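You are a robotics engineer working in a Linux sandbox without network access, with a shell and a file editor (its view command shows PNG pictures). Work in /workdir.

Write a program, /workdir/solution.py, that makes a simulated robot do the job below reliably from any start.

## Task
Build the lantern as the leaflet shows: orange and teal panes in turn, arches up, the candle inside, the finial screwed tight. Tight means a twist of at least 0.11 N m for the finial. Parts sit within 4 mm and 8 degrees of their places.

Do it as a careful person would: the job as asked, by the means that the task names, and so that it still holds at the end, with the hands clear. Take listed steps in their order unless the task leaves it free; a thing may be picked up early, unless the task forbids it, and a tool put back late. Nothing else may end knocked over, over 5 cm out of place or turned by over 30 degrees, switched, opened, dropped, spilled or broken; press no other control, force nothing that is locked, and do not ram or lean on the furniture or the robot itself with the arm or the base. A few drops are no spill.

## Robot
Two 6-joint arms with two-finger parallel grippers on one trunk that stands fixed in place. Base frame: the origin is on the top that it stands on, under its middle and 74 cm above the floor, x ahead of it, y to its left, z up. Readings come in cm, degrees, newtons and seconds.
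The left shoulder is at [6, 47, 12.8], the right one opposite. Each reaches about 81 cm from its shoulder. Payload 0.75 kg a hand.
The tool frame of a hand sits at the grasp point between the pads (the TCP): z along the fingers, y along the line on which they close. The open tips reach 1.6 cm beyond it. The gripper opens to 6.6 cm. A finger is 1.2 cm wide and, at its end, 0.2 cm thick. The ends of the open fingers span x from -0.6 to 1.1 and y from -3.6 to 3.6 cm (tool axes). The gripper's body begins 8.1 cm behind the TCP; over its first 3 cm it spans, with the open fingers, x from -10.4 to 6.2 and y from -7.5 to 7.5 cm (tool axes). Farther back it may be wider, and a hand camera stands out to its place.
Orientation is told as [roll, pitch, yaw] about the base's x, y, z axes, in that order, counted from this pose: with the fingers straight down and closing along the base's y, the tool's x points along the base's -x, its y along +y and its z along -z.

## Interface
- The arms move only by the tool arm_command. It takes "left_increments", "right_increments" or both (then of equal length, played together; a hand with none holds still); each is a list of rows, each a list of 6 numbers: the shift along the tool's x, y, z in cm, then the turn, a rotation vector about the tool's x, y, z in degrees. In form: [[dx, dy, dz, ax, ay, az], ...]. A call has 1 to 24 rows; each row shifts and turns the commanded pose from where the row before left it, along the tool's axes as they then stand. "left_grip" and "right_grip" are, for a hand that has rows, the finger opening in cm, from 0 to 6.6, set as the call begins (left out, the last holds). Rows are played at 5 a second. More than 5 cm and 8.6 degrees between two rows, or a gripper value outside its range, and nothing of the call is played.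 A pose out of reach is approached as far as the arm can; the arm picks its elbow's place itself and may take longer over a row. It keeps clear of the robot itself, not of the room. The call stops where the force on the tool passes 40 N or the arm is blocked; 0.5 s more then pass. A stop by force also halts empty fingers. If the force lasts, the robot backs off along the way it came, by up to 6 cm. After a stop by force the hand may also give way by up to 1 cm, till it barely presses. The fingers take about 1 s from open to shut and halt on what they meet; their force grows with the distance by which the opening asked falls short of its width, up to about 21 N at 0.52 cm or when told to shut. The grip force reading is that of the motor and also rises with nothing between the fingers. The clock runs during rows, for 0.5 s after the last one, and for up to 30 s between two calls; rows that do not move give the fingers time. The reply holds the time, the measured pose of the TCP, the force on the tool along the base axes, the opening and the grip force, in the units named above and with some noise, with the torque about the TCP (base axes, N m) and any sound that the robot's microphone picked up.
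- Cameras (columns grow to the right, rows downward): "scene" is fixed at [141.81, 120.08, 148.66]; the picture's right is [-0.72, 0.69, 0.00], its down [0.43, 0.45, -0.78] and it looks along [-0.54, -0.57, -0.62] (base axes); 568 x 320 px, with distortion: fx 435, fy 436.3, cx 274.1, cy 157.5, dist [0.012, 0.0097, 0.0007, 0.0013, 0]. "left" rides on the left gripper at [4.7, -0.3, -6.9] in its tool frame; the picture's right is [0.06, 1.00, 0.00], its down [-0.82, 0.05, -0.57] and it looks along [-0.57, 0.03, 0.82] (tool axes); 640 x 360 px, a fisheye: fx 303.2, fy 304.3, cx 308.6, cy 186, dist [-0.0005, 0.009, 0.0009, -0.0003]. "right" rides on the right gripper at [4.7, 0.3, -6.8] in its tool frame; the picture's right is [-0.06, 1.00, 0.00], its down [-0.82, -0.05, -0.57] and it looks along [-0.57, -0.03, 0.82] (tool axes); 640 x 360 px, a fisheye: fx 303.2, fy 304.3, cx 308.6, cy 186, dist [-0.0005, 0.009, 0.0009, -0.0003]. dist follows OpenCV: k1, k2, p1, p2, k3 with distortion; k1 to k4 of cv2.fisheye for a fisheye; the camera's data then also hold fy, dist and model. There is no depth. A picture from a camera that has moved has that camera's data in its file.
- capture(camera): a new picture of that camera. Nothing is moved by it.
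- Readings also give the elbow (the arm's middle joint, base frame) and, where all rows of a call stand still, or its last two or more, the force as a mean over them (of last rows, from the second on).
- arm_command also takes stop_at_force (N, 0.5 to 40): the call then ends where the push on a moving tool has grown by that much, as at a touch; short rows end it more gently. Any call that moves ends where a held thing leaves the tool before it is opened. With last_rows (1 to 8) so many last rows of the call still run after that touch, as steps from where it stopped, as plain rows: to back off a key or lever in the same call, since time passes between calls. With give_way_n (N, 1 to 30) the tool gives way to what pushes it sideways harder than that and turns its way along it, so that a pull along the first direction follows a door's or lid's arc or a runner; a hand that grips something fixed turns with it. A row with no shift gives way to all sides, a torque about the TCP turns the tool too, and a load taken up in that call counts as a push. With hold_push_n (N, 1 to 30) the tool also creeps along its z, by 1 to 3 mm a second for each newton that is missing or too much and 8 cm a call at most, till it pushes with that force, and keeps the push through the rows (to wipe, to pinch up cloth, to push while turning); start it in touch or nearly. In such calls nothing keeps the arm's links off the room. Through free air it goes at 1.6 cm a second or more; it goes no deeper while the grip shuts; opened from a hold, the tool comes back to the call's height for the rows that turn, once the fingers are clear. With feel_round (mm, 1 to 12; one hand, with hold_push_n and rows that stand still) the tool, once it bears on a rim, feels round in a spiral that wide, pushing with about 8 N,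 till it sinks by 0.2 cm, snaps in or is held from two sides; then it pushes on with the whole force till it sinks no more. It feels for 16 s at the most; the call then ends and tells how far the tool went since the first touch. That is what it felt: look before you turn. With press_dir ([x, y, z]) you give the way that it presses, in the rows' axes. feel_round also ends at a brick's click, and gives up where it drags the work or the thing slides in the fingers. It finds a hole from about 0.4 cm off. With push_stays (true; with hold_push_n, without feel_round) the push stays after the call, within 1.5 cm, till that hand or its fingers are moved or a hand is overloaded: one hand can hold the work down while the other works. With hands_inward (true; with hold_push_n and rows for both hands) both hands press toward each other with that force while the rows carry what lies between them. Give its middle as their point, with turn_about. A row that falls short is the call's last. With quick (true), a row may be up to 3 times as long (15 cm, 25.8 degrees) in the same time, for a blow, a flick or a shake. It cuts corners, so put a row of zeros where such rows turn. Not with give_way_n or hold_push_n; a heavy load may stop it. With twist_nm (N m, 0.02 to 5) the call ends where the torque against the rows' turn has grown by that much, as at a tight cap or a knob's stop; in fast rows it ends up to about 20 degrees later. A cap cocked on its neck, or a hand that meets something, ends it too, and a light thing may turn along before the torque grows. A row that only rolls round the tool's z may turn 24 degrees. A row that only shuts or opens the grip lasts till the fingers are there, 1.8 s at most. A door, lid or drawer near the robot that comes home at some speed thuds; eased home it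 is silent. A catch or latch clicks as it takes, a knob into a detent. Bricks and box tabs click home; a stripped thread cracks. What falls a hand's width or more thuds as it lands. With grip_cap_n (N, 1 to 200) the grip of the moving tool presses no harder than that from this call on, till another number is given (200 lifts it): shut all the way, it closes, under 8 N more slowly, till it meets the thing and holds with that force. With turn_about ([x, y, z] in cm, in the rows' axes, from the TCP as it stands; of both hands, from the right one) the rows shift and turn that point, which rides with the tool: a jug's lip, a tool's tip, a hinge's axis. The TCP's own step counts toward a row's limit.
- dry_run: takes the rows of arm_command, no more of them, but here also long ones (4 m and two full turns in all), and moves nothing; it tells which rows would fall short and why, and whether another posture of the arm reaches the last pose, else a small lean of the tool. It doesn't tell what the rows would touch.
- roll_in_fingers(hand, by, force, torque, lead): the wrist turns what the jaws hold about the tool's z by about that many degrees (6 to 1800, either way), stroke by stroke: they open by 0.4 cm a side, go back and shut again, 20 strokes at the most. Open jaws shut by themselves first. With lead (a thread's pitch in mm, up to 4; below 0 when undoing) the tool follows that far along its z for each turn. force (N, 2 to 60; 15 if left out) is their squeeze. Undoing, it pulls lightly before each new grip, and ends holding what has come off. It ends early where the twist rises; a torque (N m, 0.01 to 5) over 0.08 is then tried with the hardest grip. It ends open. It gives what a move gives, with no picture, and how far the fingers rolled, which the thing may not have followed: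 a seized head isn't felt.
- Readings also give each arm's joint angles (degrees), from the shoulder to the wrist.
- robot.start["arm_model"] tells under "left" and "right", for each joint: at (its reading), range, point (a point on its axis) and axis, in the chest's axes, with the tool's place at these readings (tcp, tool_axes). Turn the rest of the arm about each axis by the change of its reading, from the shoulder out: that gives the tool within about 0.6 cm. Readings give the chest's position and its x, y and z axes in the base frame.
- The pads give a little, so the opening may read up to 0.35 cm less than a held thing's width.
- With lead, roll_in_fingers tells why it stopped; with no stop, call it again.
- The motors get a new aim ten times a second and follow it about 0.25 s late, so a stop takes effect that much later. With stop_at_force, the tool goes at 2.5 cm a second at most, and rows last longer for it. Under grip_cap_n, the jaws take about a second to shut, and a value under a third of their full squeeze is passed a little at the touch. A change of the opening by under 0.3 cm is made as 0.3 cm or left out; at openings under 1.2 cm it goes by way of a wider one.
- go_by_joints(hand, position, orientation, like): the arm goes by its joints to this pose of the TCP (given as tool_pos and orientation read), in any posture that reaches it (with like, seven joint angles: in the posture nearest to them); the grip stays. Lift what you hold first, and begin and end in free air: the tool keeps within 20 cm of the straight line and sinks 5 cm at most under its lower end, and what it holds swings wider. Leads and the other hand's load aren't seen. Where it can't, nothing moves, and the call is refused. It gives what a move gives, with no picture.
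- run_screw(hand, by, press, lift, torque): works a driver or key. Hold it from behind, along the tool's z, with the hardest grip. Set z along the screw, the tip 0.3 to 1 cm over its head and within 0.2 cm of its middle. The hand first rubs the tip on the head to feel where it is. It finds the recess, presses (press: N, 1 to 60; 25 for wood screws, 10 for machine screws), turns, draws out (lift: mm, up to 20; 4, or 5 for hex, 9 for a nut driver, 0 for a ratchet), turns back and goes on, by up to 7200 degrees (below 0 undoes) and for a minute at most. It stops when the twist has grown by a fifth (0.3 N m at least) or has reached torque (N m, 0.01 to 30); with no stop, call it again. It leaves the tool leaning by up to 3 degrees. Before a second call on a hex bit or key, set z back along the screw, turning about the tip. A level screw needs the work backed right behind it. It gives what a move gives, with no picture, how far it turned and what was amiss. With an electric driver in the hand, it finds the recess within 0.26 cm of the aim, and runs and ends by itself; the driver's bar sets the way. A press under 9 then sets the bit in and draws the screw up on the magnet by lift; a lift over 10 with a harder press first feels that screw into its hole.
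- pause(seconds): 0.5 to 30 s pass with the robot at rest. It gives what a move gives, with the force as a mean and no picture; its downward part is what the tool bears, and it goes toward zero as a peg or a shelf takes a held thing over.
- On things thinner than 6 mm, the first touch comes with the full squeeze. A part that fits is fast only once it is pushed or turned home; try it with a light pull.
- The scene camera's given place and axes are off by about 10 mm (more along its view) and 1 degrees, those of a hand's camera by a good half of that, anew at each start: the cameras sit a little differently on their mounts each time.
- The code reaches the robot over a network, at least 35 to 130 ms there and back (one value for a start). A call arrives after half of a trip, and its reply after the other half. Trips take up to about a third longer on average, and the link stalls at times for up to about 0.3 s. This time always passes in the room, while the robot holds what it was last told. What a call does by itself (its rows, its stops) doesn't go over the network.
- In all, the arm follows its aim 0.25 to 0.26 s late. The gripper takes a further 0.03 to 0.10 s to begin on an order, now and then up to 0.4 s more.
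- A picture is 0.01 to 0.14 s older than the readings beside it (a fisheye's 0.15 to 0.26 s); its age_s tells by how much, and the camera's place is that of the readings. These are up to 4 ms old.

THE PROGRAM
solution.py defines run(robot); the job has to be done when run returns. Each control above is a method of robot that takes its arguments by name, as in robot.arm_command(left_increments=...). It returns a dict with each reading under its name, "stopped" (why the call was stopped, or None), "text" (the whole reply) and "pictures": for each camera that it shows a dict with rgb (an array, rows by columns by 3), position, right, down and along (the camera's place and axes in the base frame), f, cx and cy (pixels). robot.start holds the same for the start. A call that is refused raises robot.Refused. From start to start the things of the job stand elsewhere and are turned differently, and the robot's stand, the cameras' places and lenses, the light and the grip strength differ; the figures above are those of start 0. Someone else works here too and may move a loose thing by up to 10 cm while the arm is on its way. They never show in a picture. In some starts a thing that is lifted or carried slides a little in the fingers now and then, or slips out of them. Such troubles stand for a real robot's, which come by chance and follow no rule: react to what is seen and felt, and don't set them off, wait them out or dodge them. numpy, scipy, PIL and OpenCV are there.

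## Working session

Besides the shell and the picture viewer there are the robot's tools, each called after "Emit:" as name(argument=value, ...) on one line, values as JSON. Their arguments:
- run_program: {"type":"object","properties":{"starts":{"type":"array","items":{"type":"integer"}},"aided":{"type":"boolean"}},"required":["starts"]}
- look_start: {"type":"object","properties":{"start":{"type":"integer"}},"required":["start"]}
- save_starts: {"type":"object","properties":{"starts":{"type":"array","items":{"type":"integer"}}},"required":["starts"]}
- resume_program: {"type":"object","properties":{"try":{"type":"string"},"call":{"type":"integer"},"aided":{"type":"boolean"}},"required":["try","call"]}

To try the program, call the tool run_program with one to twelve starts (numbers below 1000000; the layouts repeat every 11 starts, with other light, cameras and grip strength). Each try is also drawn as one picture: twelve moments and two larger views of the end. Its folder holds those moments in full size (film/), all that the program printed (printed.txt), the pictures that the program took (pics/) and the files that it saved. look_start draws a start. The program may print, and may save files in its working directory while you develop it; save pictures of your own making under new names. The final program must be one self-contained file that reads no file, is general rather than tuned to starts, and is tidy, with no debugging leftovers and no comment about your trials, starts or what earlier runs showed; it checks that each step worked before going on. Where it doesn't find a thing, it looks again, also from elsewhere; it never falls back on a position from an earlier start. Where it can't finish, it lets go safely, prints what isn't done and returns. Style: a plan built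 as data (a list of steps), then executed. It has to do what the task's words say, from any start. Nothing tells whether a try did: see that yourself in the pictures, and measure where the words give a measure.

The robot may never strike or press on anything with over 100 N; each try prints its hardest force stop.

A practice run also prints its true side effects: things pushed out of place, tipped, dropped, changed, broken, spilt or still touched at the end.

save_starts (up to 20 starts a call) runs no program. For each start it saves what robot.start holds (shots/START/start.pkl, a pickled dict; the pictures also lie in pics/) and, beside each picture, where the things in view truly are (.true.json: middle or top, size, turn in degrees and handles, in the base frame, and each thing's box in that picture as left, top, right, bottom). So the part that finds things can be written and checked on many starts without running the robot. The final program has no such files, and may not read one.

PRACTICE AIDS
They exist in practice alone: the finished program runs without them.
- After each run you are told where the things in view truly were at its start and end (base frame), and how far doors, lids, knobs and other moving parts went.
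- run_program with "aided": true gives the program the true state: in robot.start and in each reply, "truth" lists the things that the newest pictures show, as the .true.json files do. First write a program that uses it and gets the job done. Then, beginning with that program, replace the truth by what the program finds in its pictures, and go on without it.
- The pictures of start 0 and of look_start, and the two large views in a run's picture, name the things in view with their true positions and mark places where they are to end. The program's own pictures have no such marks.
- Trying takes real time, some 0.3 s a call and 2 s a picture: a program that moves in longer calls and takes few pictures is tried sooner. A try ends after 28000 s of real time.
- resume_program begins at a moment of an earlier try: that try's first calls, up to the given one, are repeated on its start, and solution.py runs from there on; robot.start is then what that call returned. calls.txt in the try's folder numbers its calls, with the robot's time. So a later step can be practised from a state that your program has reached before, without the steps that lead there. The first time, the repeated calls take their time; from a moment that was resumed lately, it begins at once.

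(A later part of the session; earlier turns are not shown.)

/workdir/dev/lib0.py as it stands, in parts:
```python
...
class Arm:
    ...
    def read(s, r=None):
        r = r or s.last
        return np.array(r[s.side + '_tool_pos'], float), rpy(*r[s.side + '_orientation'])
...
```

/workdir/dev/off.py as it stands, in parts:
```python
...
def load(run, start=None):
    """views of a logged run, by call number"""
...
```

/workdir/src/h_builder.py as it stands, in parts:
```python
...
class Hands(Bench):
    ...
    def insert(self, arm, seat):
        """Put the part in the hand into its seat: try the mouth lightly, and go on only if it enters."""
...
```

```bash
cd /workdir && sed -n 271,510p src/h_builder.py
```

```text
        """The pose of a part that stands in a holder."""
        if key is None:
            return thing.pose
        offsets = changes(yaw=(60 * (kind.shape is POST), 6))
        blockers = self.solids(thing, key, 0.05)
        sigma = [0.03, 0.1, 0.02, 1, 0.1, 2] if kind.shape is PANE else [0.1, 0.1, 0.05, 1, 1, 4]
        fit = search_pose([view], kind.shape, thing.pose_of(key), offsets, sigma, blockers)
        note("  part", round(fit.share, 2), fit.count, to_vector(inverse(thing.pose_of(key)) @ fit.pose))
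        return fit.pose

    def fetch(self, thing, key, kind, seats, pitches=None):
        """Take a part. Gives the arm that holds it and the seat that suits the grasp."""
        for attempt in range(5):
            arm = self.arm_for(thing)
            grasp, seat = self.choose_grasp(arm, thing, key, kind, seats, pitches)
            above = shift(z=kind.hover)
            self.go(arm, above @ thing.pose_of(key) @ grasp, still=1, grip=kind.opening)
            view = self.look(arm)
            if not self.sight(view, thing):
                self.seek(thing)
                continue
            part = self.see_part(view, thing, key, kind)
            twist = yaw_of(inverse(thing.pose_of(key)) @ part)
            if abs(twist) > 12:
                thing.parts[key] = kind.shape, thing.parts[key][1] @ turn(2, twist)
                continue
            if np.linalg.norm((above @ part @ grasp - arm.pose)[:2, 3]) > 0.3:
                arm.settle(above @ part @ grasp, across=0.15, along=0.6, tries=2)
            arm.move(shift(z=0.6) @ part @ grasp, pace=1.5)
            arm.settle(part @ grasp, across=0.1, tries=3)
            arm.grip(0)
            note("  width", arm.width, to_vector(inverse(part @ grasp) @ arm.pose))
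            if abs(arm.width - kind.width) < 0.4:
                slack = to_vector(grasp @ inverse(arm.pose) @ part)
                held = inverse(grasp) @ from_vector(slack * ([1, 0, 1, 0, 1, 0] if kind.shape is PANE else 1))
                arm.load = Load(kind, held, thing, key, part)
                thing.remove(key)
                return arm, seat
            self.let_go(arm, kind)
        raise Trouble("the %s could not be taken" % kind.name)

    def let_go(self, arm, kind):
        """Open the fingers and rise clear of the part."""
        arm.load = None
        arm.relax()
        arm.grip(kind.opening)
        arm.move(arm.raised(arm.pose, arm.pose[2, 3] + kind.hover), still=1)

    def put_back(self, arm):
        """Return the part in the hand to where it was taken from."""
        load = arm.load
        T = load.origin @ inverse(load.held)
        self.go(arm, shift(z=3) @ T)
        arm.settle(shift(z=2.1) @ T, load.held[:3, 3], tries=5)
        arm.move(T, pace=0.6, still=1)
        self.let_go(arm, load.kind)
        load.returned()

    def watch(self, arm, seat):
        """Send the other hand to where it has a good side view of the part over its seat."""
        other, load, hand = self.other(arm), arm.load, self.hovering(arm, seat)
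        there_and_back = arm.route(hand, self.clearance(arm)) + arm.route(self.rest(arm), self.tallest + 2, self.carrying(arm, seat, 0))
        way = map(arm.pose_at, there_and_back)
        obstacles = Obstacles(self.solids() + [moved_solids(T, [HAND_HULL], 2.5)[0] for T in way])
        blockers = self.solids() + moved_solids(hand, finger_shape(arm.width).solids)
        part, points = apply(hand @ load.held, load.kind.shape.lines[::5, :3]), hand_points(6.6)
        target = apply(self.base.pose, [*seat[:2, 3] / 2, np.clip(seat[2, 3] + load.kind.depth, 8, 17)])
        ways = []
        for bearing, distance, elevation in VIEWPOINTS * [-other.sign, 1, 1]:
            direction = polar(np.cos(np.radians(elevation)), bearing, np.sin(np.radians(elevation)))
            eye, T = target + distance * direction, hand_pose(0, 0, 0, bearing + 180, elevation - 55)
            T = shift(*eye - (T @ other.eye)[:3, 3]) @ T
            if awkwardness(other, T, (0,), points, obstacles) < 2.5:
                shown = 1 - hidden(part, eye, blockers).mean()
                ways.append((shown * min(abs(direction @ hand[:3, 1]), 0.7) / distance, T))
        for _, T in sorted(ways, key=lambda way: -way[0]):
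            if other.gets_to(T, self.clearance(other)):
                other.travel(T, self.clearance(other), still=1, grip=6.6)
                other.watching = None
                note("  watch", round(_ * 100, 2), T[:3, 3].round(), len(ways))
                return
        raise Trouble("there is no side view of the %s" % load.kind.name)

    def anchor(self, view, blockers, guess=None):
        """Place a view so that it shows the lantern where the bench has it. Gives the lantern as it was seen."""
        shape, blockers = self.base.shape(), self.solids(self.base, grow=0.1) + blockers
        sigma, offsets = [1, 1, 0.5, 0.5, 0.5, 2], changes((1.2, 0.15), (1.2, 0.15), (0.6, 0.15))
        fit = fit_pose([view], shape, self.base.pose if guess is None else guess, sigma, blockers, prior=self.base.pose)
        if guess is None or fit.share < 0.6:
            fit = max(fit, search_pose([view], shape, self.base.pose, offsets, sigma, blockers, keep=1), key=Fit.merit)
        note("  anchor", round(fit.share, 2), fit.count, to_vector(inverse(self.base.pose) @ fit.pose))
        view.locate(self.base.pose @ inverse(fit.pose))
        return fit

    def both_views(self, arm, kind, part):
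        """A picture by the working hand, which sets the lantern's pose, and one by the watching hand.

        Gives none if the lantern is not where it was. A part at the given pose hides some of it.
        """
        other, own, blockers = self.other(arm), self.look(arm), moved_solids(part, kind.shape.solids, 0.2)
        if kind is not ROOF_KIND and not self.sight(own, self.base, blockers):
            return []
        side = self.look(other)
        fit = self.anchor(side, blockers + moved_solids(np.eye(4), own.fingers, 0.1), other.watching)
        other.watching = fit.pose
        return [own, side] if fit.share > 0.45 else []

    def see_load(self, arm):
        """Measure the lantern and the part in the hand, which may have slid or swung between the pads."""
        load = arm.load
        views = self.both_views(arm, load.kind, arm.pose @ load.held)
        if not views:
            return False
        pivot = PADS @ turn(1, np.degrees(np.arctan2(load.held[0, 2], load.held[2, 2])))
        shape, T = Shape().add(load.kind.shape, inverse(pivot) @ load.held), arm.pose @ pivot
        blockers, sigma = self.solids() + views[0].fingers, [0.3, 0.05, 0.3, 0.5, 2, 1 if load.kind.shape is PANE else 3]
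        near = fit_pose(views, shape, T, sigma, blockers)
        fit = max(near, search_pose(views, shape, T, SLIDES, sigma, blockers), key=lambda f: f.merit() * (1.06 if f is near else 1))
        note("  held", round(fit.share, 2), fit.count, to_vector(inverse(T) @ fit.pose), "near %.2f" % near.share)
        vdebug(views, shape, T, fit, blockers)
        if fit.share > 0.4:
            load.held = inverse(arm.pose) @ fit.pose @ inverse(pivot) @ load.held
        return fit.share > 0.4

    def offset(self, arm, seat):
        """How far the part in the hand is from its seat."""
        return to_vector(inverse(self.base.pose @ seat) @ arm.pose @ arm.load.held)

    def carrying(self, arm, seat, height):
        """The pose of the hand that has its part this high over a seat."""
        return self.base.pose @ seat @ shift(z=height) @ inverse(arm.load.held)

    def hovering(self, arm, seat):
        T = self.carrying(arm, seat, arm.load.kind.depth + HOVER)
        return arm.raised(T, T[2, 3] + 0.6)

    def line_up(self, arm, seat, nudge, first):
        """Bring the part just over the mouth of its seat, by sight."""
        load, depth = arm.load, arm.load.kind.depth
        for attempt in range(3):
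            if first or attempt:
                self.watch(arm, seat)
                arm.travel(self.hovering(arm, seat), self.clearance(arm), still=1)
            if self.see_load(arm):
                break
            self.seek(self.base)
        else:
            raise Trouble("the lantern or the %s is not to be seen" % load.kind.name)
        note("  hover", self.offset(arm, seat))
        arm.settle(self.carrying(arm, seat @ shift(*nudge), depth + 0.35), load.held[:3, 3], 0.055, 0.25, 5)
        note("  settled", self.offset(arm, seat))

    def sink(self, arm, seat, height):
        """Lower the part gently towards a height over its seat; tells whether it got about there."""
        for extra in (0.0, 0.45):
            arm.move(self.carrying(arm, seat, height - extra), pace=0.5 + 0.2 * abs(self.offset(arm, seat)[2] - height), learn=0)
            note("  sink", round(height, 2), self.offset(arm, seat), arm.reply["stopped"] or "")
            if self.offset(arm, seat)[2] < height + 0.25:
                return True
        return False

    def height_left(self, arm, seat):
        """Look from the side at how high over its seat the highest point of the part's foot is."""
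        self.see_load(arm)
        miss = self.offset(arm, seat)
        note("  left", miss)
        return miss[2] + arm.load.kind.foot * np.radians(np.hypot(*miss[3:5]))

    def insert(self, arm, seat):
        """Put the part in the hand into its seat: try the mouth lightly, and go on only if it enters."""
        depth = arm.load.kind.depth
        for count, nudge in enumerate(NUDGES):
            self.line_up(arm, seat, nudge, count == 0)
            aim = seat @ shift(*nudge)
            if self.sink(arm, aim, depth - 0.6) and self.height_left(arm, seat) < depth - 0.2:
                all(self.sink(arm, aim, height) for height in np.linspace(depth - 0.6, 0, int(depth / 3) + 2)[1:])
                if self.height_left(arm, seat) < 0.45 + 0.1 * depth:
                    return
            arm.move(self.hovering(arm, seat), pace=1.2, still=1)
        raise Trouble("the %s does not go into its place" % arm.load.kind.name)

    def sits(self, views, kind, seat):
        """Tell whether these views show a part on a seat."""
        T, blockers = self.base.pose @ seat, self.solids(grow=0.03) + [s for view in views[:1] for s in view.fingers]
        fit = search_pose(views, kind.shape, T, changes(z=(1.5, 0.1)), [0.1, 0.1, 0.3, 1, 1, 3], blockers)
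        miss = to_vector(inverse(T) @ fit.pose)
        note("  check", round(fit.share, 2), fit.count, miss)
        vdebug(views, kind.shape, T, fit, blockers)
        return fit.share > 0.5 and fit.count > 35 and np.abs(miss[:3]).max() < 0.4

    def check(self, arm, kind, seat):
        """Tell whether a part that was let go sits on its seat; in doubt, look from more places."""
        part = self.base.pose @ seat
        views = self.both_views(arm, kind, part)
        for arm in self.arms:
            if views and self.sits(views, kind, seat):
                return True
            views = [view for view in self.look_round(arm, OVER_LANTERN)
                     if self.anchor(view, moved_solids(part, kind.shape.solids, 0.2)).share > 0.5]
        return bool(views) and self.sits(views, kind, seat)

    def add(self, thing, key, kind, name, seats):
        """Take a part, put it on one of the seats of the lantern and check it."""
        if self.fallen.parts:
            thing, key, kind = self.fallen, 0, FALLEN[kind.name][0]
        arm, release = self.fetch(thing, key, kind, [seat @ shift(z=kind.drop) for seat in seats])
        load, seat = arm.load, release @ shift(z=-kind.drop)
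        with suppress(Dropped):
            self.insert(arm, release)
        self.let_go(arm, kind)
        if not self.check(arm, kind, seat):
            raise Dropped(load)
        self.base.parts[name] = kind.shape, seat
        self.park(arm)

    def shown_by(self, views, load):
        """Tell whether some views show a dropped part: in its holder, or standing or lying on the table."""
        shape = load.kind.shape
        if load.key is None:
            return self.locate(load.thing, views)
        if load.thing is not self.fallen and confirm(views, shape, load.origin, 120, self.solids(grow=0.05), 0.5)[0] > 0.65:
            load.returned()
            return True
        for way in FALLEN[load.kind.name][1]:
            self.fallen.pose, self.fallen.parts = None, {0: (shape, way)}
            if self.locate(self.fallen, views):
                return True
        self.fallen.parts = {}
        return False

    def track_down(self, load):
        for lookouts in LOOKOUTS:
            for arm in self.arms if load.origin[1, 3] > 0 else self.arms[::-1]:
                if self.shown_by(self.look_round(arm, lookouts), load):
                    return
        raise Trouble("the %s is not seen in its place, nor where it can be taken from" % load.kind.name)
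```

```bash
cd /workdir && cat src/i_steps.py; cat dev/build.sh dev/main.py dev/log.py dev/off.py dev/stats.py
```

```text
# ----------------------------------------------------------------------------
# The steps of the leaflet
# ----------------------------------------------------------------------------

ROOF_SEAT = 12.6
FINIAL_SEATS = [upright(0, 0, ROOF_SEAT + COLLAR_TOP, yaw) for yaw in range(0, 360, 30)]
STROKE = 150                               # the last joint turns this far either way
TIGHT = 0.2                                # N m over the wrist's own friction


class Builder(Hands):
    def base_goal(self):
        """Where the base should stand for each arm to reach its seats; None if it stands well enough."""
        others = Obstacles([s for thing in self.things[1:] for s in thing.solids(without=thing.parts)])
        rim = outline(hexagon(9, 0.5), 2.0, 0.01)[:, :3]
        panes, posts = (self.arm_for(thing).shoulder * [1, 1, 0] for thing in (self.rack, self.block))
        now, moves, turns = self.base.pose, grid(span(6, 0.5), span(12, 0.5), [0.0]), span(24, 3)
        centres, costs = now[:3, 3] * [1, 1, 0] + moves, []
        towards = np.degrees(np.arctan2(*(panes - centres).T[1::-1]))
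        for angle in turns:
            yaw = yaw_of(now) + angle
            aslant = np.radians(30 - np.abs(wrap(yaw - towards, 60)))    # the farthest pane; a slant lets the hand lean
            farthest = np.linalg.norm(panes - centres, axis=1) + 5.6 * (np.cos(aslant) - np.sin(aslant))
            gaps = others.gaps((centres[:, None] + apply(turn(2, yaw), rim)).reshape(-1, 3)).reshape(len(moves), -1).min(1)
            costs.append(2 * np.maximum(farthest - 49.7, 0) ** 2 + 9 * np.maximum(17 - centres[:, 0], 0) ** 2
                         + 2 * np.maximum(np.linalg.norm(posts - centres, axis=1) - 49.7, 0) ** 2
                         + 25 * np.maximum(1.4 - gaps, 0) ** 2 + 0.03 * np.sum(moves ** 2, 1) + 0.4 * np.sqrt(abs(angle)))
        i, j = np.unravel_index(np.argmin(costs), np.shape(costs))
        stay = costs[len(turns) // 2][len(moves) // 2]
        note("  goal", moves[j], turns[i], round(costs[i][j], 1), round(stay, 1))
        return shift(*moves[j]) @ now @ turn(2, turns[i]) if stay > costs[i][j] + 1.5 else None

    def base_handle(self, arm, goal):
        """A grasp on the base, its width, and the move that it makes: the ring slides it, a socket swings it round."""
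        now = self.base.pose
        angle = yaw_of(inverse(now) @ goal)
        ring = hand_pose(0, 0, 1.3, 60 * arm.sign - yaw_of(now)), 4.74, inverse(now) @ goal @ turn(2, -angle)
        points, obstacles, ways = hand_points(4.2), Obstacles(self.solids(self.base)), [(100, *ring)]
        for k, yaw in grid(np.arange(6), [-90, 90]) if abs(angle) >= 8 else ():
            grasp, pivot = turn(2, 60 * k) @ hand_pose(SOCKET_RADIUS, 0, 1.3, yaw), turn(2, 60 * k) @ shift(-4.9)
            move = pivot @ turn(2, angle) @ inverse(pivot)
            cost = sum(awkwardness(arm, T @ grasp, (0, 7), points, obstacles) for T in (now, now @ move))
            ways.append((cost + 3 * np.linalg.norm((now @ move - goal)[:2, 3]), grasp, 2.16, move))
        return min(ways, key=lambda way: way[0])[1:]

    def set_base(self):
        """Slide the base to where both arms reach it."""
        for attempt in range(5):
            goal = self.base_goal()
            if goal is None:
                return
            arm = self.arm_for(self.base)
            grasp, width, move = self.base_handle(arm, goal)
            self.go(arm, shift(z=7) @ self.base.pose @ grasp, still=1, grip=width + 1.5)
            if not self.sight(self.look(arm), self.base):
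                self.seek(self.base)
                continue
            arm.settle(shift(z=2) @ self.base.pose @ grasp, across=0.15, along=0.5, tries=2)
            arm.settle(self.base.pose @ grasp, across=0.25, along=0.3, tries=2)
            if abs(arm.grip(0) - width) < 0.4:
                grasp = inverse(self.base.pose) @ arm.pose
                target = self.base.pose @ move @ grasp
                for _ in range(3):
                    arm.move(target, pace=1.0)
                    if np.linalg.norm((target - arm.pose)[:2, 3]) < 0.4:
                        break
                arm.relax()
                self.base.pose = level(arm.pose @ inverse(grasp))
                note("  slid", _, to_vector(inverse(target) @ arm.pose))
            arm.grip(width + 1.5)
            arm.move(shift(z=7) @ arm.pose, still=1)
            if not self.sight(self.look(arm), self.base, yaw=12):
                self.seek(self.base)

    def add_candle(self):
        self.add(self.candle, None, CANDLE_KIND, "candle", [upright(0, 0, 0.8, yaw) for yaw in range(0, 360, 30)])

    def add_post(self):
        """The next post goes into the free socket farthest from the arm, so that none is in the way later."""
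        shoulder = self.arm_for(self.block).shoulder
        socket = max((k for k in range(6) if ("post", k) not in self.base.parts),
                     key=lambda k: np.linalg.norm((self.base.pose @ SOCKETS[k])[:3, 3] - shoulder))
        key = max(self.block.parts, key=lambda k: np.linalg.norm(self.block.pose_of(k)[:3, 3] - shoulder), default=None)
        self.add(self.block, key, POST_KIND, ("post", socket), [SOCKETS[socket] @ turn(2, 120 * k) for k in range(3)])

    def add_pane(self, colour):
        """Orange panes go into the even slots, teal ones into the odd."""
        slot = next(k for k in range(colour == "teal", 6, 2) if ("pane", k) not in self.base.parts)
        key = min((k for k in self.rack.parts if self.colours[k] == colour),
                  key=lambda k: abs(self.rack.pose_of(k)[1, 3]), default=None)
        self.add(self.rack, key, PANE_KIND, ("pane", slot), [SLOTS[slot], SLOTS[slot] @ turn(2, 180)])

    def add_roof(self):
        """The roof hides the lantern from the hand that holds it, so the empty hand looks first."""
        seats = [upright(0, 0, ROOF_SEAT, 60 * k) for k in range(6)]
        for attempt in range(3):
            arm = self.arm_for(self.roof)
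            grasp, seat = self.choose_grasp(arm, self.roof, None, ROOF_KIND, seats)
            self.go(arm, self.base.pose @ seat @ shift(z=ROOF_KIND.depth + HOVER + 0.3) @ grasp, still=1, grip=ROOF_KIND.opening)
            if self.sight(self.look(arm), self.base):
                break
            self.seek(self.base)
        self.add(self.roof, None, ROOF_KIND, "roof", seats)
        self.tallest = ROOF_SEAT + ROOF_KIND.height

    def bring_finial_near(self):
        """Where the hand can only take the finial aslant, set it down where it can take it from straight above."""
        arm = self.arm_for(self.finial)
        if self.best_grasp(arm, self.finial, None, FINIAL_KIND, FINIAL_SEATS, [0])[0] is not None:
            return
        spots = grid(np.arange(2, 31), -arm.sign * np.arange(12, 42), [1.0])
        spots = spots[np.hypot(*(spots - arm.shoulder)[:, :2].T) > 27]
        room = np.minimum(Obstacles(self.solids(self.finial)).gaps(spots), 6)
        spot = spots[np.argmax(room + 0.4 * np.minimum(np.linalg.norm(spots - self.base.pose[:3, 3], axis=1), 23))]
        places = [inverse(self.base.pose) @ upright(*spot[:2], 0, yaw) for yaw in range(0, 360, 30)]
        arm, place = self.fetch(self.finial, None, FINIAL_KIND, places)
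        self.go(arm, self.carrying(arm, place, 2))
        self.sink(arm, place, 0.5)
        self.sink(arm, place, -0.1)
        self.finial.pose = level(arm.pose @ arm.load.held)
        self.let_go(arm, FINIAL_KIND)

    def wound_back(self, arm, height, held):
        """The pose of the hand over the stud with its last joint at the start of a stroke."""
        poses = [self.base.pose @ FINIAL_SEATS[0] @ upright(0, 0, height, yaw) @ inverse(held) for yaw in range(0, 360, 4)]
        angles = [np.inf if q is None else arm.sign * q[5] for q in map(arm.joints_for, poses)]
        return poses[np.argmin(np.abs(np.array(angles) + STROKE))]

    def set_on_stud(self, arm, seat):
        for count, nudge in enumerate(NUDGES):
            self.line_up(arm, seat, nudge, count == 0)
            self.sink(arm, seat @ shift(*nudge), 0.5)
            self.see_load(arm)
            miss = self.offset(arm, seat)
            note("  on stud", miss)
            if np.hypot(*miss[:2]) < 0.15 and miss[2] < 0.85 and np.hypot(*miss[3:5]) < 3.5:
                return
            arm.move(self.hovering(arm, seat), pace=1.2, still=1)
        raise Trouble("the finial does not go onto its stud")

    def add_finial(self):
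        self.bring_finial_near()
        arm, _ = self.fetch(self.finial, None, FINIAL_KIND, FINIAL_SEATS, [0])
        load, seat = arm.load, inverse(self.base.pose) @ self.wound_back(arm, 0, arm.load.held) @ arm.load.held
        self.set_on_stud(arm, seat)
        arm.load, self.tallest = None, seat[2, 3] + FINIAL_KIND.height + 0.6
        tight = self.screw(arm)
        self.let_go(arm, FINIAL_KIND)
        if not (self.check(arm, FINIAL_KIND, seat) and tight):
            raise Dropped(load)
        self.base.parts["finial"] = FINIAL, seat
        self.park(arm)

    def stroke(self, arm, idle):
        """One clockwise stroke, in small steps once the twist rises. Tells whether the finial got tight."""
        while arm.angle < STROKE - 1:
            free = arm.spin(min(arm.angle + 75, STROKE), 3.5, twist_nm=0.1)
            if free and (len(idle) < 4 or arm.twist < np.median(idle) + 0.09):
                idle.append(arm.twist)
                continue
            note("  rises", np.round(idle[-6:], 2), arm.q[5].round(1), arm.twist, arm.reply["stopped"])
            friction = np.median(idle or [0.1])
            for step in range(14):
                if arm.twist > friction + TIGHT:
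                    return True
                if step > 5 and arm.twist < friction + 0.06 or arm.angle > STROKE + 12:
                    break
                arm.spin(arm.angle + 0.7)
                note("   ", arm.q[5].round(1), arm.twist)
        return False

    def screw(self, arm):
        """Turn the finial stroke by stroke. Tells whether it got tight."""
        idle, held = [], inverse(FINIAL_KIND.grasp(0, 0))
        for stroke in range(16):
            if self.stroke(arm, idle):
                note("  tight", stroke, arm.angle.round())
                return True
            arm.relax()
            arm.grip(3.8)
            arm.spin(-STROKE)
            arm.settle(self.wound_back(arm, max(0.5 - 0.06 * stroke, 0.15), held), across=0.1, along=0.2, tries=4)
            if abs(arm.grip(0) - FINIAL_KIND.width) > 0.4:
                break
            note("  stroke", stroke, arm.width)
        return False

    def straighten_roof(self):
        """Tightening may turn the roof on the posts; turn it back by its collar."""
        arm = self.arm_for(self.base)
        seat = self.base.pose @ self.base.parts["roof"][1]
        top = Shape().add(ROOF).add(FINIAL, shift(z=COLLAR_TOP))
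        for attempt in range(4):
            grasp = ROOF_KIND.grasp(60 * arm.sign - yaw_of(seat), 0)
            self.go(arm, arm.raised(seat @ grasp, self.tallest + 1.5), still=1, grip=ROOF_KIND.opening)
            view = self.look(arm)
            roof = search_pose([view], top, seat, changes((0.6, 0.2), (0.6, 0.2), yaw=(28, 2)), [0.5, 0.5, 0.5, 1, 1, 5])
            miss = to_vector(inverse(seat) @ roof.pose)
            note("  roof", round(roof.share, 2), roof.count, miss)
            if abs(miss[5]) < 3:
                return
            goal = shift(*(roof.pose - seat)[:3, 3]) @ seat @ grasp
            arm.move(shift(z=0.8) @ goal, pace=1.5)
            arm.settle(goal, across=0.1, tries=3)
            if abs(arm.grip(0) - ROOF_KIND.width) < 0.2:
                arm.spin(arm.angle + miss[5] * 1.1, 1.0)
            arm.relax()
            arm.grip(ROOF_KIND.opening)
        raise Trouble("the roof does not sit straight")

    def clear_hands(self):
        for arm in self.arms:
            self.park(arm)

    def empty_hands(self):
        for arm in self.arms:
            if arm.load:
                self.put_back(arm)
            elif arm.reply[arm.side + "_grip_force"] > 10:
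                arm.relax()
                arm.grip(min(arm.width + 1.2, 6.6))

    def perform(self, step, arguments):
        """Do a step; if it fails, get its part back onto the table and try again."""
        for tries_left in (3, 2, 1, 0):
            try:
                return step(self, *arguments)
            except Trouble as trouble:
                note("  TROUBLE", trouble)
                if not tries_left or isinstance(trouble, Blocked):
                    raise
                self.empty_hands()
                if isinstance(trouble, Dropped):
                    self.track_down(trouble.load)

    def give_up(self):
        """Let go safely, and take the hands away."""
        for action in (self.empty_hands, self.clear_hands):
            with suppress(Trouble, self.robot.Refused):
                action()


PLAN = [("look round", Builder.survey, ()),
        ("set the base", Builder.set_base, ()),
        ("the candle", Builder.add_candle, ()),
        *[("post %d" % n, Builder.add_post, ()) for n in range(1, 7)],
        *[("%s pane %d" % (colour, n), Builder.add_pane, (colour,)) for colour in ("orange", "teal") for n in (1, 2, 3)],
        ("the roof", Builder.add_roof, ()),
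        ("the finial", Builder.add_finial, ()),
        ("straighten the roof", Builder.straighten_roof, ()),
        ("clear the hands", Builder.clear_hands, ())]


def run(robot):
    builder = Builder(robot)
    for done, (_, step, arguments) in enumerate(PLAN):
        try:
            builder.perform(step, arguments)
        except (Trouble, robot.Refused) as trouble:
            builder.give_up()
            print("Stopped: %s. Not done: %s." % (trouble, ", ".join(name for name, _, _ in PLAN[done:])))
            return
    print("The lantern is built.")
#!/bin/bash
cd /workdir; cat src/a_geom.py src/a_dev.py src/[b-y]_*.py dev/log.py dev/main.py $1 > solution.py; python -c "import ast;ast.parse(open('solution.py').read())"
def main(robot):
    b = Builder(robot); go_on(b, 0)
def go_on(b, first):
    CUR[1:] = [b]
    for k, (name, step, args) in list(enumerate(PLAN))[first:]:
        note('--', name)
        try: b.perform(step, args)
        except Trouble: note(traceback.format_exc()); b.give_up(); raise
        b.step = k; save(b, name)
    print('DONE', [n for n in NOTES if 'TROUBLE' in n or 'STOPPED' in n and 'torque' not in n])


# ---- development harness ----
import pickle, copy, traceback, time
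np.set_printoptions(suppress=True, precision=2, linewidth=170)
LOG = dict(calls=[], views=[], states=[])
class Proxy:
    def __init__(s, robot, first=0): s._r, s.n, s.last = robot, first, robot.start; s.start, s.Refused = robot.start, robot.Refused
    def __getattr__(s, name):
        def call(**kw):
            r = getattr(s._r, name)(**kw); s.n += 1
            LOG['calls'].append((s.n, name, kw, {k: v for k, v in r.items() if k != 'pictures'}))
            s.last = r
            if r.get('stopped'): note('  STOPPED', r['stopped'])
            odd = [l for l in r['text'].split('\n') if l and not l.startswith(('left_', 'right_', 'time', 'chest', 'truth', 'left joints', 'right joints'))]
            if odd and name != 'capture': LOG.setdefault('odd', []).append((s.n, odd))
            return r
        return call
_init, _fit = View.__init__, fit_pose
def _init2(self, picture, arm):
    _init(self, picture, arm)
    self.rec = dict(n=getattr(arm.robot, 'n', 0), side=arm.side, q=self.q, width=self.width, errors=arm.errors.copy(), eye=arm.eye.copy(), fits=[], shoulder=arm.shoulder,
                    pic={k: v for k, v in picture.items() if k != 'rgb'}, truth=getattr(arm.robot, 'last', {}).get('truth'))
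    self.rec['load'] = arm.load and (arm.load.kind.name, arm.load.held.copy())
    LOG['views'].append(self.rec)
def fit_pose(views, shape, T, *a, **k):
    f = _fit(views, shape, T, *a, **k)
    name = [n for n, s in globals().items() if s is shape]
    for v in views: v.rec['fits'].append((name[0] if name else None, inverse(v.camera) @ f.pose, f.share, f.count))
    return f
View.__init__ = _init2
def dump(): pickle.dump(LOG, open('log.pkl', 'wb')); open('notes.txt', 'w').write('\n'.join(NOTES) + '\n')
def note(*words): NOTES.append(('%d' % CUR[0].n) + ' '.join(str(w) for w in words))
CUR = []; EMPTY = Shape()
vnote = note
def vdebug(views, shape, T, fit, blockers):
  for view in views: view.rec['debug'] = dict(hand=view.hand, shape=dict(shape.__dict__), T=T, pose=fit.pose, share=fit.share, blockers=[b.astype(np.float32) for b in blockers], lantern=(CUR[1].base.pose, {k: ([n for n, g in globals().items() if g is s][0], t) for k, (s, t) in CUR[1].base.parts.items()}))
def _plain(o, memo):
    if isinstance(o, (Arm, Thing, Builder)):
        if id(o) not in memo:
            memo[id(o)] = d = {'__cls': type(o).__name__}; d.update({k: _plain(v, memo) for k, v in o.__dict__.items()})
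        return memo[id(o)]
    if isinstance(o, Proxy): return '__robot'
    if isinstance(o, (Shape, Kind)): return '__g' + ([n for n, g in globals().items() if g is o] + ['EMPTY'])[0]
    if isinstance(o, (list, tuple)): return type(o)(_plain(x, memo) for x in o)
    if isinstance(o, dict): return {k: _plain(v, memo) for k, v in o.items() if k != 'pictures'}
    if isinstance(o, View): return None
    return o
def _rich(o, memo, robot):
    if isinstance(o, dict) and '__cls' in o:
        if id(o) not in memo:
            c = globals()[o['__cls']]; memo[id(o)] = x = c.__new__(c); x.__dict__.update({k: _rich(v, memo, robot) for k, v in o.items() if k != '__cls'})
        return memo[id(o)]
    if isinstance(o, str) and o == '__robot': return robot
    if isinstance(o, str) and o.startswith('__g'): return globals()[o[3:]]
    if isinstance(o, (list, tuple)): return type(o)(_rich(x, memo, robot) for x in o)
    if isinstance(o, dict): return {k: _rich(v, memo, robot) for k, v in o.items()}
    return o
def save(b, tag):
    LOG['states'].append((b.robot.n, tag, pickle.dumps(_plain(b, {})))); NOTES.append('== state %d %s t=%.0f' % (b.robot.n, tag, max(a.reply['time'] for a in b.arms)))
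def restore(robot, run, n, start='*'):
    import glob
    S = pickle.load(open(glob.glob('/workdir/runs/%03d_start%s/log.pkl' % (run, start))[0], 'rb'))['states']; robot.n = n
    return _rich(pickle.loads([s for s in S if s[0] == n][-1][2]), {}, robot)
def truth(b, name, near=99):
    return [(t['centre'], t['yaw'], t['tilt'], t['foot_top_z']) for t in b.robot.last.get('truth', []) if name in t['name'] and abs(t['centre'][1]) < near]
def extra(arm): return [l for l in arm.reply['text'].split('\n') if not l.startswith(('left_', 'right_', 'time', 'chest', 'left joints', 'right joints'))]
def run(robot):
    robot = Proxy(robot); CUR[:] = [robot]; LOG['start'] = dict(robot.start, pictures={k: {a: c for a, c in p.items() if a != 'rgb'} for k, p in robot.start['pictures'].items()})
    try: main(robot)
    except Exception: note(traceback.format_exc()); print([n for n in NOTES if '--' in n[:6]][-1:], traceback.format_exc()[-260:])
    finally: dump()
import os
if os.path.exists('/workdir/tmp/m.png'): os.remove('/workdir/tmp/m.png')
import glob, pickle, copy, json, sys, os
for _f in sorted(glob.glob('/workdir/src/[a-y]_*.py')): exec(compile(open(_f).read(), _f, 'exec'))
def note(*a): print(*a)
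np.set_printoptions(suppress=True, precision=3, linewidth=160)
class FakeRobot:
    def __init__(s, start): s.start = start
def shots(n): return pickle.load(open('/workdir/shots/%d/start.pkl' % n, 'rb'))
def old_views(run, start):
    rb = FakeRobot(shots(start)); arms = {s: Arm(rb, s) for s in ('left', 'right')}; V = {}
    for n, r in pickle.load(open('/workdir/runs/%s/log.pkl' % run, 'rb')):
        side = list(r['pictures'])[0]; arms[side].take(r['move']); V[n] = View(r['pictures'][side], arms[side]); V[n].truth = r.get('truth')
    return arms, V
def overlay(v, items, sc=2, crop=None, gamma=0.7, blockers=None):
    im = cv2.resize(np.clip(255 * (v.rgb[:, :, ::-1] / 255.) ** gamma, 0, 255).astype(np.uint8), None, fx=sc, fy=sc, interpolation=cv2.INTER_CUBIC)
    allp = []
    for (shape, T), col in zip(items, [(0, 255, 0), (255, 0, 255), (255, 255, 0), (0, 0, 255)] * 9):
        E = v.visible(shape, T, blockers or []); uv = v.project(apply(T, E[:, :3])); allp.append(uv)
        for u in uv: cv2.circle(im, tuple(int(x) for x in ((u + .5) * sc - .5) * 16), 13, col, -1, cv2.LINE_AA, 4)
    if crop is not None:
        if len(crop) == 2:
            c = (np.vstack(allp).min(0) + np.vstack(allp).max(0)) / 2 if len(np.vstack(allp)) else np.array([320, 180])
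            x0 = int(np.clip(c[0] - crop[0] / 2, 0, 640 - crop[0])); y0 = int(np.clip(c[1] - crop[1] / 2, 0, 360 - crop[1])); crop = (x0, y0, x0 + crop[0], y0 + crop[1])
        im = im[int(crop[1] * sc):int(crop[1] * sc) + int((crop[3] - crop[1]) * sc), int(crop[0] * sc):int(crop[0] * sc) + int((crop[2] - crop[0]) * sc)]
    return im
def sheet(ims, cols, path='/workdir/tmp/m.png'):
    h = max(i.shape[0] for i in ims); w = max(i.shape[1] for i in ims)
    ims = [cv2.copyMakeBorder(i, 0, h - i.shape[0], 0, w - i.shape[1], 0) for i in ims]
    while len(ims) % cols: ims.append(np.zeros_like(ims[0]))
    cv2.imwrite(path, np.vstack([np.hstack(ims[i:i + cols]) for i in range(0, len(ims), cols)]))
def cal_views():
    arms, V = old_views('005_start4', 4)
    for s, (e, eye) in pickle.load(open('/workdir/tmp/cal4.pkl', 'rb')).items(): arms[s].errors, arms[s].eye = e, eye
    for v in V.values(): v.locate()
    return arms, V
def zoom(v, point, w, h, sc, items=(), gamma=0.7):
    c = v.project(np.array(point, float)); x0 = int(np.clip(c[0] - w / 2, 0, 640 - w)); y0 = int(np.clip(c[1] - h / 2, 0, 360 - h))
    return overlay(v, items, sc, (x0, y0, x0 + w, y0 + h), gamma)
def load(run, start=None):
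    """views of a logged run, by call number"""
    run = glob.glob('/workdir/runs/%03d_start%s' % (run, '*' if start is None else start))[0]; L = pickle.load(open(run + '/log.pkl', 'rb')); rb = FakeRobot(shots(0))
    if L.get('start') and 'arm_model' in L['start'] and L['start']['pictures']: rb = FakeRobot(L['start'])
    L['dir'] = run
    caps = [c[0] for c in L['calls'] if c[1] == 'capture']; allf = sorted(glob.glob(run + '/pics/*.png'), key=lambda f: int(os.path.basename(f).split('_')[0]))
    files = dict(zip(caps, allf[len(allf) - len(caps):]))
    class VS(dict):
        def __missing__(s, n):
            r = recs[n]; a = Arm(rb, r['side']); a.q, a.width, a.errors, a.eye = r['q'], r['width'], r['errors'], r['eye']
            if 'shoulder' in r: a.shoulder = r['shoulder']
            v = View(dict(r['pic'], rgb=cv2.imread(files[n] if n in files else '%s/pics/000_%s.png' % (run, r['side']))[:, :, ::-1].copy()), a); v.rec = r; s[n] = v
            return v
    recs = {r['n']: r for r in L['views']}; V = VS(); V.ns = sorted(recs); V.recs = recs
    return L, V
def fitted(v, last=True):
    F = [f for f in v.rec['fits'] if f[0] in globals()]
    best = {}
    for f in F: best[f[0], tuple(np.round((v.camera @ f[1])[:2, 3] / 2.5))] = f
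    return [(globals()[f[0]], v.camera @ f[1]) for f in best.values()]
def show(V, ns, cols=2, sc=1.25, crop=None, fits=True):
    ims = []
    for n in ns:
        im = overlay(V[n], fitted(V[n]) if fits else [], sc, crop).copy()
        cv2.putText(im, '%d ' % n + ' '.join('%s %.2f' % (f[0], f[2]) for f in V[n].rec['fits'][-3:]), (3, 14), 0, 0.45, (0, 255, 255), 1); ims.append(im)
    sheet(ims, cols)

def replay(run, start):
    """fresh arms and views (sharing the arms) of a logged run"""
    L, V = load(run, start); b = Builder(FakeRobot(L['start'])); arms = {a.side: a for a in b.arms}; out = []
    for r in L['views']:
        a = arms[r['side']]; a.q, a.width = r['q'], r['width']
        rgb = V[r['n']].rgb if r['n'] else cv2.imread('%s/pics/000_%s.png' % (L['dir'], r['side']))[:, :, ::-1].copy()
        v = View(dict(r['pic'], rgb=rgb), a); v.rec = r; out.append(v)
    tr = {}
    for r in L['views']:
        for t in r['truth'] or []: tr[t['name'], round(t['centre'][0]), round(t['centre'][1])] = t
    return b, out, list(tr.values())
def held_poses(L, V, kindname='PANE'):
    pass

def dbg(V, n):
    v = V[n]; d = v.rec['debug']; v.locate(); v.locate(d['hand'] @ inverse(v.hand)); s = Shape(); s.__dict__.update(d['shape'])
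    lan = Thing('base', BASE, 60, {k: (globals()[a], t) for k, (a, t) in d['lantern'][1].items()}, d['lantern'][0])
    return v, s, d, lan
def showd(V, ns, cols=3, sc=2, crop=(260, 250), lantern=False):
    ims = []
    for n in ns:
        v, s, d, lan = dbg(V, n)
        im = overlay(v, [(s, d['pose'])] + [(lan.shape(), lan.pose)] * lantern, sc, crop, blockers=v.fingers + ([] if lantern else d['blockers'])).copy()
        cv2.putText(im, '%d %.2f' % (n, d['share']), (3, 14), 0, 0.5, (0, 255, 255), 1); ims.append(im)
    sheet(ims, cols)

def partpose(V, n):
    """view, fitted pose of the held part, its prior pose"""
    v, s, d, lan = dbg(V, n); nxt = [m for m in V.ns if m >= n - 1 and V.recs[m].get('load')][0]; held = V.recs[nxt]['load'][1]
    return v, d, lan
import sys, re, glob, numpy as np, collections
np.set_printoptions(suppress=True, precision=2, linewidth=170)
def rows(pats):
    for pat in pats:
        for f in sorted(glob.glob('/workdir/runs/%s/notes.txt' % pat)):
            step = ''
            for l in open(f):
                m = re.match(r'(\d+)-- (.*)', l)
                if m: step = re.sub(r'orange |teal |the | \d', '', m.group(2)); continue
                m = re.match(r'(\d+)  ([a-z][a-z ]*[a-z]) ([-\d. ]*)\[([^\]]*)\]', l)
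                if m:
                    try: yield f.split('/')[3], int(m.group(1)), step, m.group(2), [float(x) for x in m.group(3).split()], np.array([float(x) for x in m.group(4).split()])
                    except ValueError: pass
if __name__ == '__main__':
    D = collections.defaultdict(list)
    for run, n, step, what, pre, v in rows(sys.argv[2:]):
        if re.match(sys.argv[1], what) and what != 'pane': D[step, what + (' %.1f' % pre[0] if what == 'sink' else '')].append(np.r_[pre[:1] or [0], v])
    for k, v in sorted(D.items()):
        v = np.array(v); print('%-28s n=%3d' % (' '.join(k), len(v)), 'min0 %.2f' % v[:, 0].min(), 'med', np.median(v[:, 1:], 0), 'maxdev', np.abs(v - np.median(v, 0)).max(0)[1:])
```

```bash
cd /workdir && python dev/stats.py 'check|held|on stud|roof' '039*'; for s in runs/039*; do echo $s; awk '/-- the roof/{p=1} p' $s/notes.txt | grep -E 'left|check|roof |tight|STOP|TROUBLE|stud' | cut -c1-150; done
```

```text
candle check                 n=  6 min0 0.55 med [ 0.04  0.04 -0.23 -0.15 -0.07  0.  ] maxdev [0.17 0.1  0.08 0.61 0.4  0.01]
candle held                  n= 18 min0 0.44 med [ 0.    0.   -0.01  0.04  0.08  0.  ] maxdev [0.05 0.09 0.83 0.56 1.81 0.75]
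finial check                 n=  6 min0 0.68 med [-0.03 -0.01  0.18 -0.31  0.58  0.  ] maxdev [0.06 0.03 0.09 0.5  0.83 0.01]
finial held                  n= 12 min0 0.64 med [ 0.01  0.01  0.03  0.01 -0.48  0.15] maxdev [0.07 0.05 0.15 0.48 0.81 0.94]
finial on stud               n=  6 min0 0.00 med [ 0.01  0.02  0.72  0.01 -0.17  0.04] maxdev [0.04 0.02 0.07 0.88 0.55 0.84]
pane check                   n= 36 min0 0.66 med [ 0.    0.    0.02  0.09 -0.04  0.03] maxdev [0.12 0.11 0.09 0.45 0.53 1.59]
pane held                    n=108 min0 0.61 med [0.01 0.   0.01 0.04 0.01 0.04] maxdev [0.55 0.06 0.53 0.71 6.79 0.74]
post check                   n= 38 min0 0.55 med [0.02 0.01 0.04 0.03 0.01 0.21] maxdev [0.14 0.09 0.42 0.78 0.79 2.77]
post held                    n=111 min0 0.59 med [ 0.    0.    0.01 -0.01  0.09  0.  ] maxdev [0.2  0.11 3.41 1.65 6.49 6.75]
roof check                   n=  6 min0 0.68 med [-0.01 -0.01 -0.11  0.04  0.18  0.03] maxdev [0.1  0.07 0.03 0.09 0.26 0.23]
roof held                    n= 18 min0 0.64 med [ 0.    0.    0.01  0.01 -0.07  0.01] maxdev [0.03 0.04 0.12 0.36 0.45 0.2 ]
straighten roof roof         n=  6 min0 0.73 med [-0.03 -0.03 -0.04  0.39  0.17 -0.06] maxdev [0.12 0.25 0.24 0.49 0.34 0.3 ]
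runs/039_start240
490  sight roof 0.84 192 [ 0.06 -0.26 -0.03  0.06 -0.06  0.23]
507  left [-0.08  0.02  0.12  0.17  0.13  0.01]
510  left [-0.06  0.03 -0.08  0.09  0.2  -0.14]
515  check 0.81 401 [ 0.    0.05 -0.11  0.13  0.22  0.01]
== state 516 the roof t=855
554  on stud [-0.01  0.02  0.68  0.14 -0.17  0.15]
628  STOPPED stopped in row 11 (right hand): the torque grew by the amount asked; the commanded pose is now the measured one
632  tight 7 -39.0
637  check 0.72 152 [-0.04 -0.01  0.16 -0.22  0.82 -0.  ]
641  roof 0.75 248 [ 0.09  0.22  0.2   0.36  0.02 -0.15]
== state 641 straighten the roof t=1178
runs/039_start241
516  sight roof 0.84 219 [ 0.12  0.31 -0.05  0.1  -0.15  0.23]
535  left [ 0.01 -0.03  0.06  0.19 -0.33 -0.08]
538  left [ 0.02 -0.05 -0.09  0.15 -0.31 -0.07]
543  check 0.81 435 [ 0.01 -0.01 -0.12  0.   -0.08 -0.08]
== state 544 the roof t=878
555  STOPPED stopped in row 3 (right hand): the force on the tool passed its limit at 40 N (the readings are from after the stop); the commanded pose 
579  on stud [ 0.04  0.02  0.71 -0.12 -0.01 -0.07]
668  STOPPED stopped in row 4 (right hand): the torque grew by the amount asked; the commanded pose is now the measured one
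675  tight 7 -54.0
680  check 0.79 164 [-0.   -0.01  0.18 -0.77  0.03 -0.01]
684  roof 0.81 285 [-0.   -0.07  0.01  0.49  0.17  0.02]
== state 684 straighten the roof t=1215
runs/039_start245
528  sight roof 0.83 215 [-0.24  0.17 -0.13 -0.29  0.25  0.28]
544  left [ 0.08  0.03  0.29  0.11 -0.17  0.09]
547  left [ 0.05 -0.02 -0.11 -0.06 -0.01  0.05]
552  check 0.75 394 [ 0.03 -0.02 -0.1   0.09  0.21  0.07]
== state 553 the roof t=944
575  on stud [ 0.04  0.    0.74 -0.87 -0.18 -0.56]
649  STOPPED stopped in row 11 (left hand): the torque grew by the amount asked; the commanded pose is now the measured one
649  rises [0.07 0.04 0.06 0.02 0.03 0.08] 42.2 -0.02 stopped in row 11 (left hand): the torque grew by the amount asked; the commanded pose is now th
654  tight 7 -39.0
659  check 0.81 169 [ 0.01 -0.    0.13 -0.19 -0.25 -0.  ]
662  roof 0.77 271 [-0.1  -0.09 -0.02 -0.08  0.33  0.11]
== state 662 straighten the roof t=1243
runs/039_start247
517  sight roof 0.85 211 [-0.06  0.02 -0.02 -0.17 -0.04  0.04]
532  left [-0.07 -0.    0.29 -0.09  0.38 -0.04]
535  left [ 0.02  0.02  0.1  -0.03  0.11 -0.08]
540  check 0.72 378 [-0.08 -0.04 -0.09  0.02 -0.08  0.04]
== state 541 the roof t=933
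581  on stud [ 0.03  0.01  0.79 -0.71 -0.73  0.88]
671  STOPPED stopped in row 6 (left hand): the torque grew by the amount asked; the commanded pose is now the measured one
671  rises [0.06 0.   0.03 0.07 0.   0.03] 49.3 0.01 stopped in row 6 (left hand): the torque grew by the amount asked; the commanded pose is now the 
675  tight 7 -46.0
680  check 0.68 144 [-0.01  0.02  0.18 -0.02  0.66  0.  ]
683  roof 0.73 252 [ 0.    0.09 -0.06 -0.1   0.36  0.25]
== state 683 straighten the roof t=1275
runs/039_start249
545  sight roof 0.9 210 [ 0.31  0.21 -0.09  0.22 -0.12  0.13]
562  left [ 0.01 -0.11  0.19 -0.09 -0.17  0.11]
565  left [-0.1  -0.13 -0.11 -0.16  0.04  0.13]
570  check 0.83 407 [-0.11 -0.02 -0.13  0.06  0.15  0.05]
== state 571 the roof t=917
596  on stud [-0.02  0.03  0.73  0.42  0.06 -0.29]
676  STOPPED stopped in row 20 (right hand): the torque grew by the amount asked; the commanded pose is now the measured one
691  STOPPED stopped in row 9 (right hand): the torque grew by the amount asked; the commanded pose is now the measured one
697  tight 7 -50.0
702  check 0.75 158 [-0.06 -0.03  0.18 -0.81  0.5   0.  ]
706  roof 0.8 271 [-0.06  0.01 -0.08  0.48  0.17 -0.19]
== state 706 straighten the roof t=1236
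runs/039_start250
493  sight roof 0.8 210 [ 0.07 -0.13 -0.33  0.18 -0.22  0.09]
510  left [0.02 0.08 0.18 0.1  0.04 0.1 ]
513  left [ 0.06 -0.04  0.06 -0.36 -0.03  0.1 ]
518  check 0.68 352 [-0.03 -0.01 -0.08 -0.04  0.35 -0.2 ]
== state 519 the roof t=849
552  on stud [-0.    0.03  0.72  0.2  -0.25  0.76]
629  STOPPED stopped in row 7 (right hand): the torque grew by the amount asked; the commanded pose is now the measured one
632  tight 7 -59.0
637  check 0.68 141 [-0.08 -0.    0.27 -0.4   0.74  0.01]
641  roof 0.74 245 [-0.14 -0.12 -0.11  0.42 -0.17 -0.13]
== state 641 straighten the roof t=1172
```

```bash
cd /workdir && grep -n -E '^5[4-6][0-9]' runs/039_start241/notes.txt | cut -c1-170; sed -n 545,562p runs/039_start241/calls.txt | cut -c1-200; cat runs/039_start241/printed.txt | cut -c1-400
```

```text
414:543  anchor 0.78 394 [-0.28  0.17  0.4   0.29  0.88  0.27]
415:543  check 0.81 435 [ 0.01 -0.01 -0.12  0.   -0.08 -0.08]
417:544-- the finial
418:544  grasp 1.7 10 45
419:547  sight finial 0.79 82 [ 0.13  0.04  0.21 -0.08 -0.42  0.  ]
420:550  width 2.59 [ 0.11 -0.01  0.11  0.03  0.34 -0.04]
421:553  sink 0.5 [-0.09 -0.1   0.45 -0.47  0.38 -0.  ] 
422:554  sink -0.1 [-0.03 -0.07  0.18 -0.34  0.09 -0.01] 
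423:555  STOPPED stopped in row 3 (right hand): the force on the tool passed its limit at 40 N (the readings are from after the stop); the commanded pose is now the measu
424:555  sink -0.1 [ 0.07  0.02 -0.06  0.02 -0.15  0.08] stopped in row 3 (right hand): the force on the tool passed its limit at 40 N (the readings are from after the st
425:558  grasp 0.8 0 15
426:561  sight finial 0.85 83 [ 0.01 -0.09  0.13 -0.02 -0.4  -0.  ]
427:564  width 2.59 [ 0.02  0.06  0.16 -0.26 -0.08 -0.32]
428:567  watch 1.27 [21. 16. 21.] 40
545 878.1 s dry_run
546 883.1 s arm_command
547 883.2 s capture
548 884.9 s arm_command
549 885.7 s arm_command
550 886.8 s arm_command
551 892.2 s arm_command
552 894.4 s arm_command
553 895.6 s arm_command
554 896.7 s arm_command
555 898.0 s arm_command
556 898.8 s arm_command
557 900.0 s arm_command
558 901.3 s arm_command
559 901.7 s dry_run
560 906.9 s arm_command
561 906.9 s capture
562 908.5 s arm_command
DONE ['555  STOPPED stopped in row 3 (right hand): the force on the tool passed its limit at 40 N (the readings are from after the stop); the commanded pose is now the measured one']
```

```bash
cd /workdir && ls runs/039_start240 runs/039_start240/film | head -40; python - <<'E'
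import pickle,glob
import sys
sys.path.insert(0,'dev')
for s in (240,241,245,247,249,250):
    L=pickle.load(open('runs/039_start%d/log.pkl'%s,'rb')) if False else None
E
cat > tmp/t1.py <<'E'
exec(open('/workdir/dev/off.py').read())
import __main__
for run,s in [(39,240),(39,241),(39,245),(39,247),(39,249),(39,250),(36,221),(36,224),(36,225),(36,226)]:
    L,V=load(run,s)
    out=[]
    last=None
    for r in L['views']:
        T=r['truth'] or []
        b=[t for t in T if 'base' in t['name']]; ro=[t for t in T if 'roof' in t['name']]
        if b and ro and np.hypot(*(np.array(b[0]['centre'])-ro[0]['centre'])[:2])<2:
            out.append((r['n'], np.round(np.array(ro[0]['centre'])-b[0]['centre'],2)[:2].tolist(), ro[0]['yaw'], b[0]['yaw'], ro[0]['tilt']))
    print(s, out[-7:][::2], out[-1])
print(ro[0])
E
python tmp/t1.py
```

```text
runs/039_start240:
calls.txt
film
film.png
log.pkl
notes.txt
pics
printed.txt
solution.py

runs/039_start240/film:
00_0s.png
01_49s.png
02_75s.png
03_149s.png
04_212s.png
05_303s.png
06_378s.png
07_532s.png
08_732s.png
09_958s.png
10_1066s.png
11_1183s.png
240 [(545, [-0.1, 0.0], 94.0, 94.0, 0), (553, [0.0, -0.1], 94.0, 94.0, 0), (636, [0.1, 0.0], 89.0, 94.0, 0), (641, [0.1, 0.0], 89.0, 94.0, 0)] (641, [0.1, 0.0], 89.0, 94.0, 0)
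241 [(570, [0.0, 0.0], 113.0, 53.0, 0), (578, [0.0, 0.0], 114.0, 53.0, 0), (679, [0.0, 0.1], 109.0, 53.0, 0), (684, [0.0, 0.1], 109.0, 53.0, 0)] (684, [0.0, 0.1], 109.0, 53.0, 0)
245 [(567, [0.0, 0.0], -44.0, -104.0, 0), (574, [0.1, 0.0], -44.0, -104.0, 0), (658, [0.0, 0.0], -50.0, -104.0, 0), (662, [0.0, 0.0], -50.0, -104.0, 0)] (662, [0.0, 0.0], -50.0, -104.0, 0)
247 [(573, [0.0, -0.1], -51.0, -111.0, 0), (580, [0.1, -0.2], -52.0, -111.0, 0), (679, [-0.2, -0.3], -52.0, -111.0, 0), (683, [-0.2, -0.3], -52.0, -111.0, 0)] (683, [-0.2, -0.3], -52.0, -111.0, 0)
249 [(586, [-0.1, -0.1], 112.0, 112.0, 0), (595, [0.0, 0.0], 113.0, 112.0, 0), (701, [0.0, 0.0], 106.0, 112.0, 0), (706, [0.0, 0.0], 106.0, 112.0, 0)] (706, [0.0, 0.0], 106.0, 112.0, 0)
250 [(543, [0.0, 0.0], 100.0, 99.0, 0), (551, [-0.1, 0.0], 99.0, 99.0, 0), (636, [0.0, 0.0], 94.0, 99.0, 0), (641, [0.0, 0.0], 94.0, 99.0, 0)] (641, [0.0, 0.0], 94.0, 99.0, 0)
221 [(511, [0.0, 0.1], 116.0, 56.0, 0), (522, [0.0, 0.1], 116.0, 56.0, 0), (531, [0.0, 0.1], 116.0, 56.0, 0), (648, [0.1, 0.0], 116.0, 56.0, 0)] (648, [0.1, 0.0], 116.0, 56.0, 0)
224 [(502, [0.2, 0.0], -51.0, -110.0, 0), (518, [0.2, 0.0], -51.0, -110.0, 0), (527, [0.1, 0.0], -51.0, -110.0, 0), (631, [0.0, -0.2], -51.0, -111.0, 0)] (631, [0.0, -0.2], -51.0, -111.0, 0)
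225 [(532, [0.0, 0.0], -46.0, -107.0, 0), (555, [0.0, 0.0], -46.0, -107.0, 0), (563, [0.0, 0.2], -49.0, -107.0, 0), (666, [0.0, 0.0], -52.0, -107.0, 0)] (666, [0.0, 0.0], -52.0, -107.0, 0)
226 [(537, [-0.1, -0.1], 103.0, 103.0, 0), (552, [-0.1, -0.1], 103.0, 103.0, 0), (560, [-0.1, 0.0], 103.0, 103.0, 0), (653, [0.2, 0.1], 102.0, 103.0, 0)] (653, [0.2, 0.1], 102.0, 103.0, 0)
{'name': 'lantern roof', 'centre': [17.1, -0.6, 16.7], 'size': [17.0, 14.7, 8.1], 'yaw': 102.0, 'tilt': 0, 'foot_top_z': [12.6, 20.7]}
```

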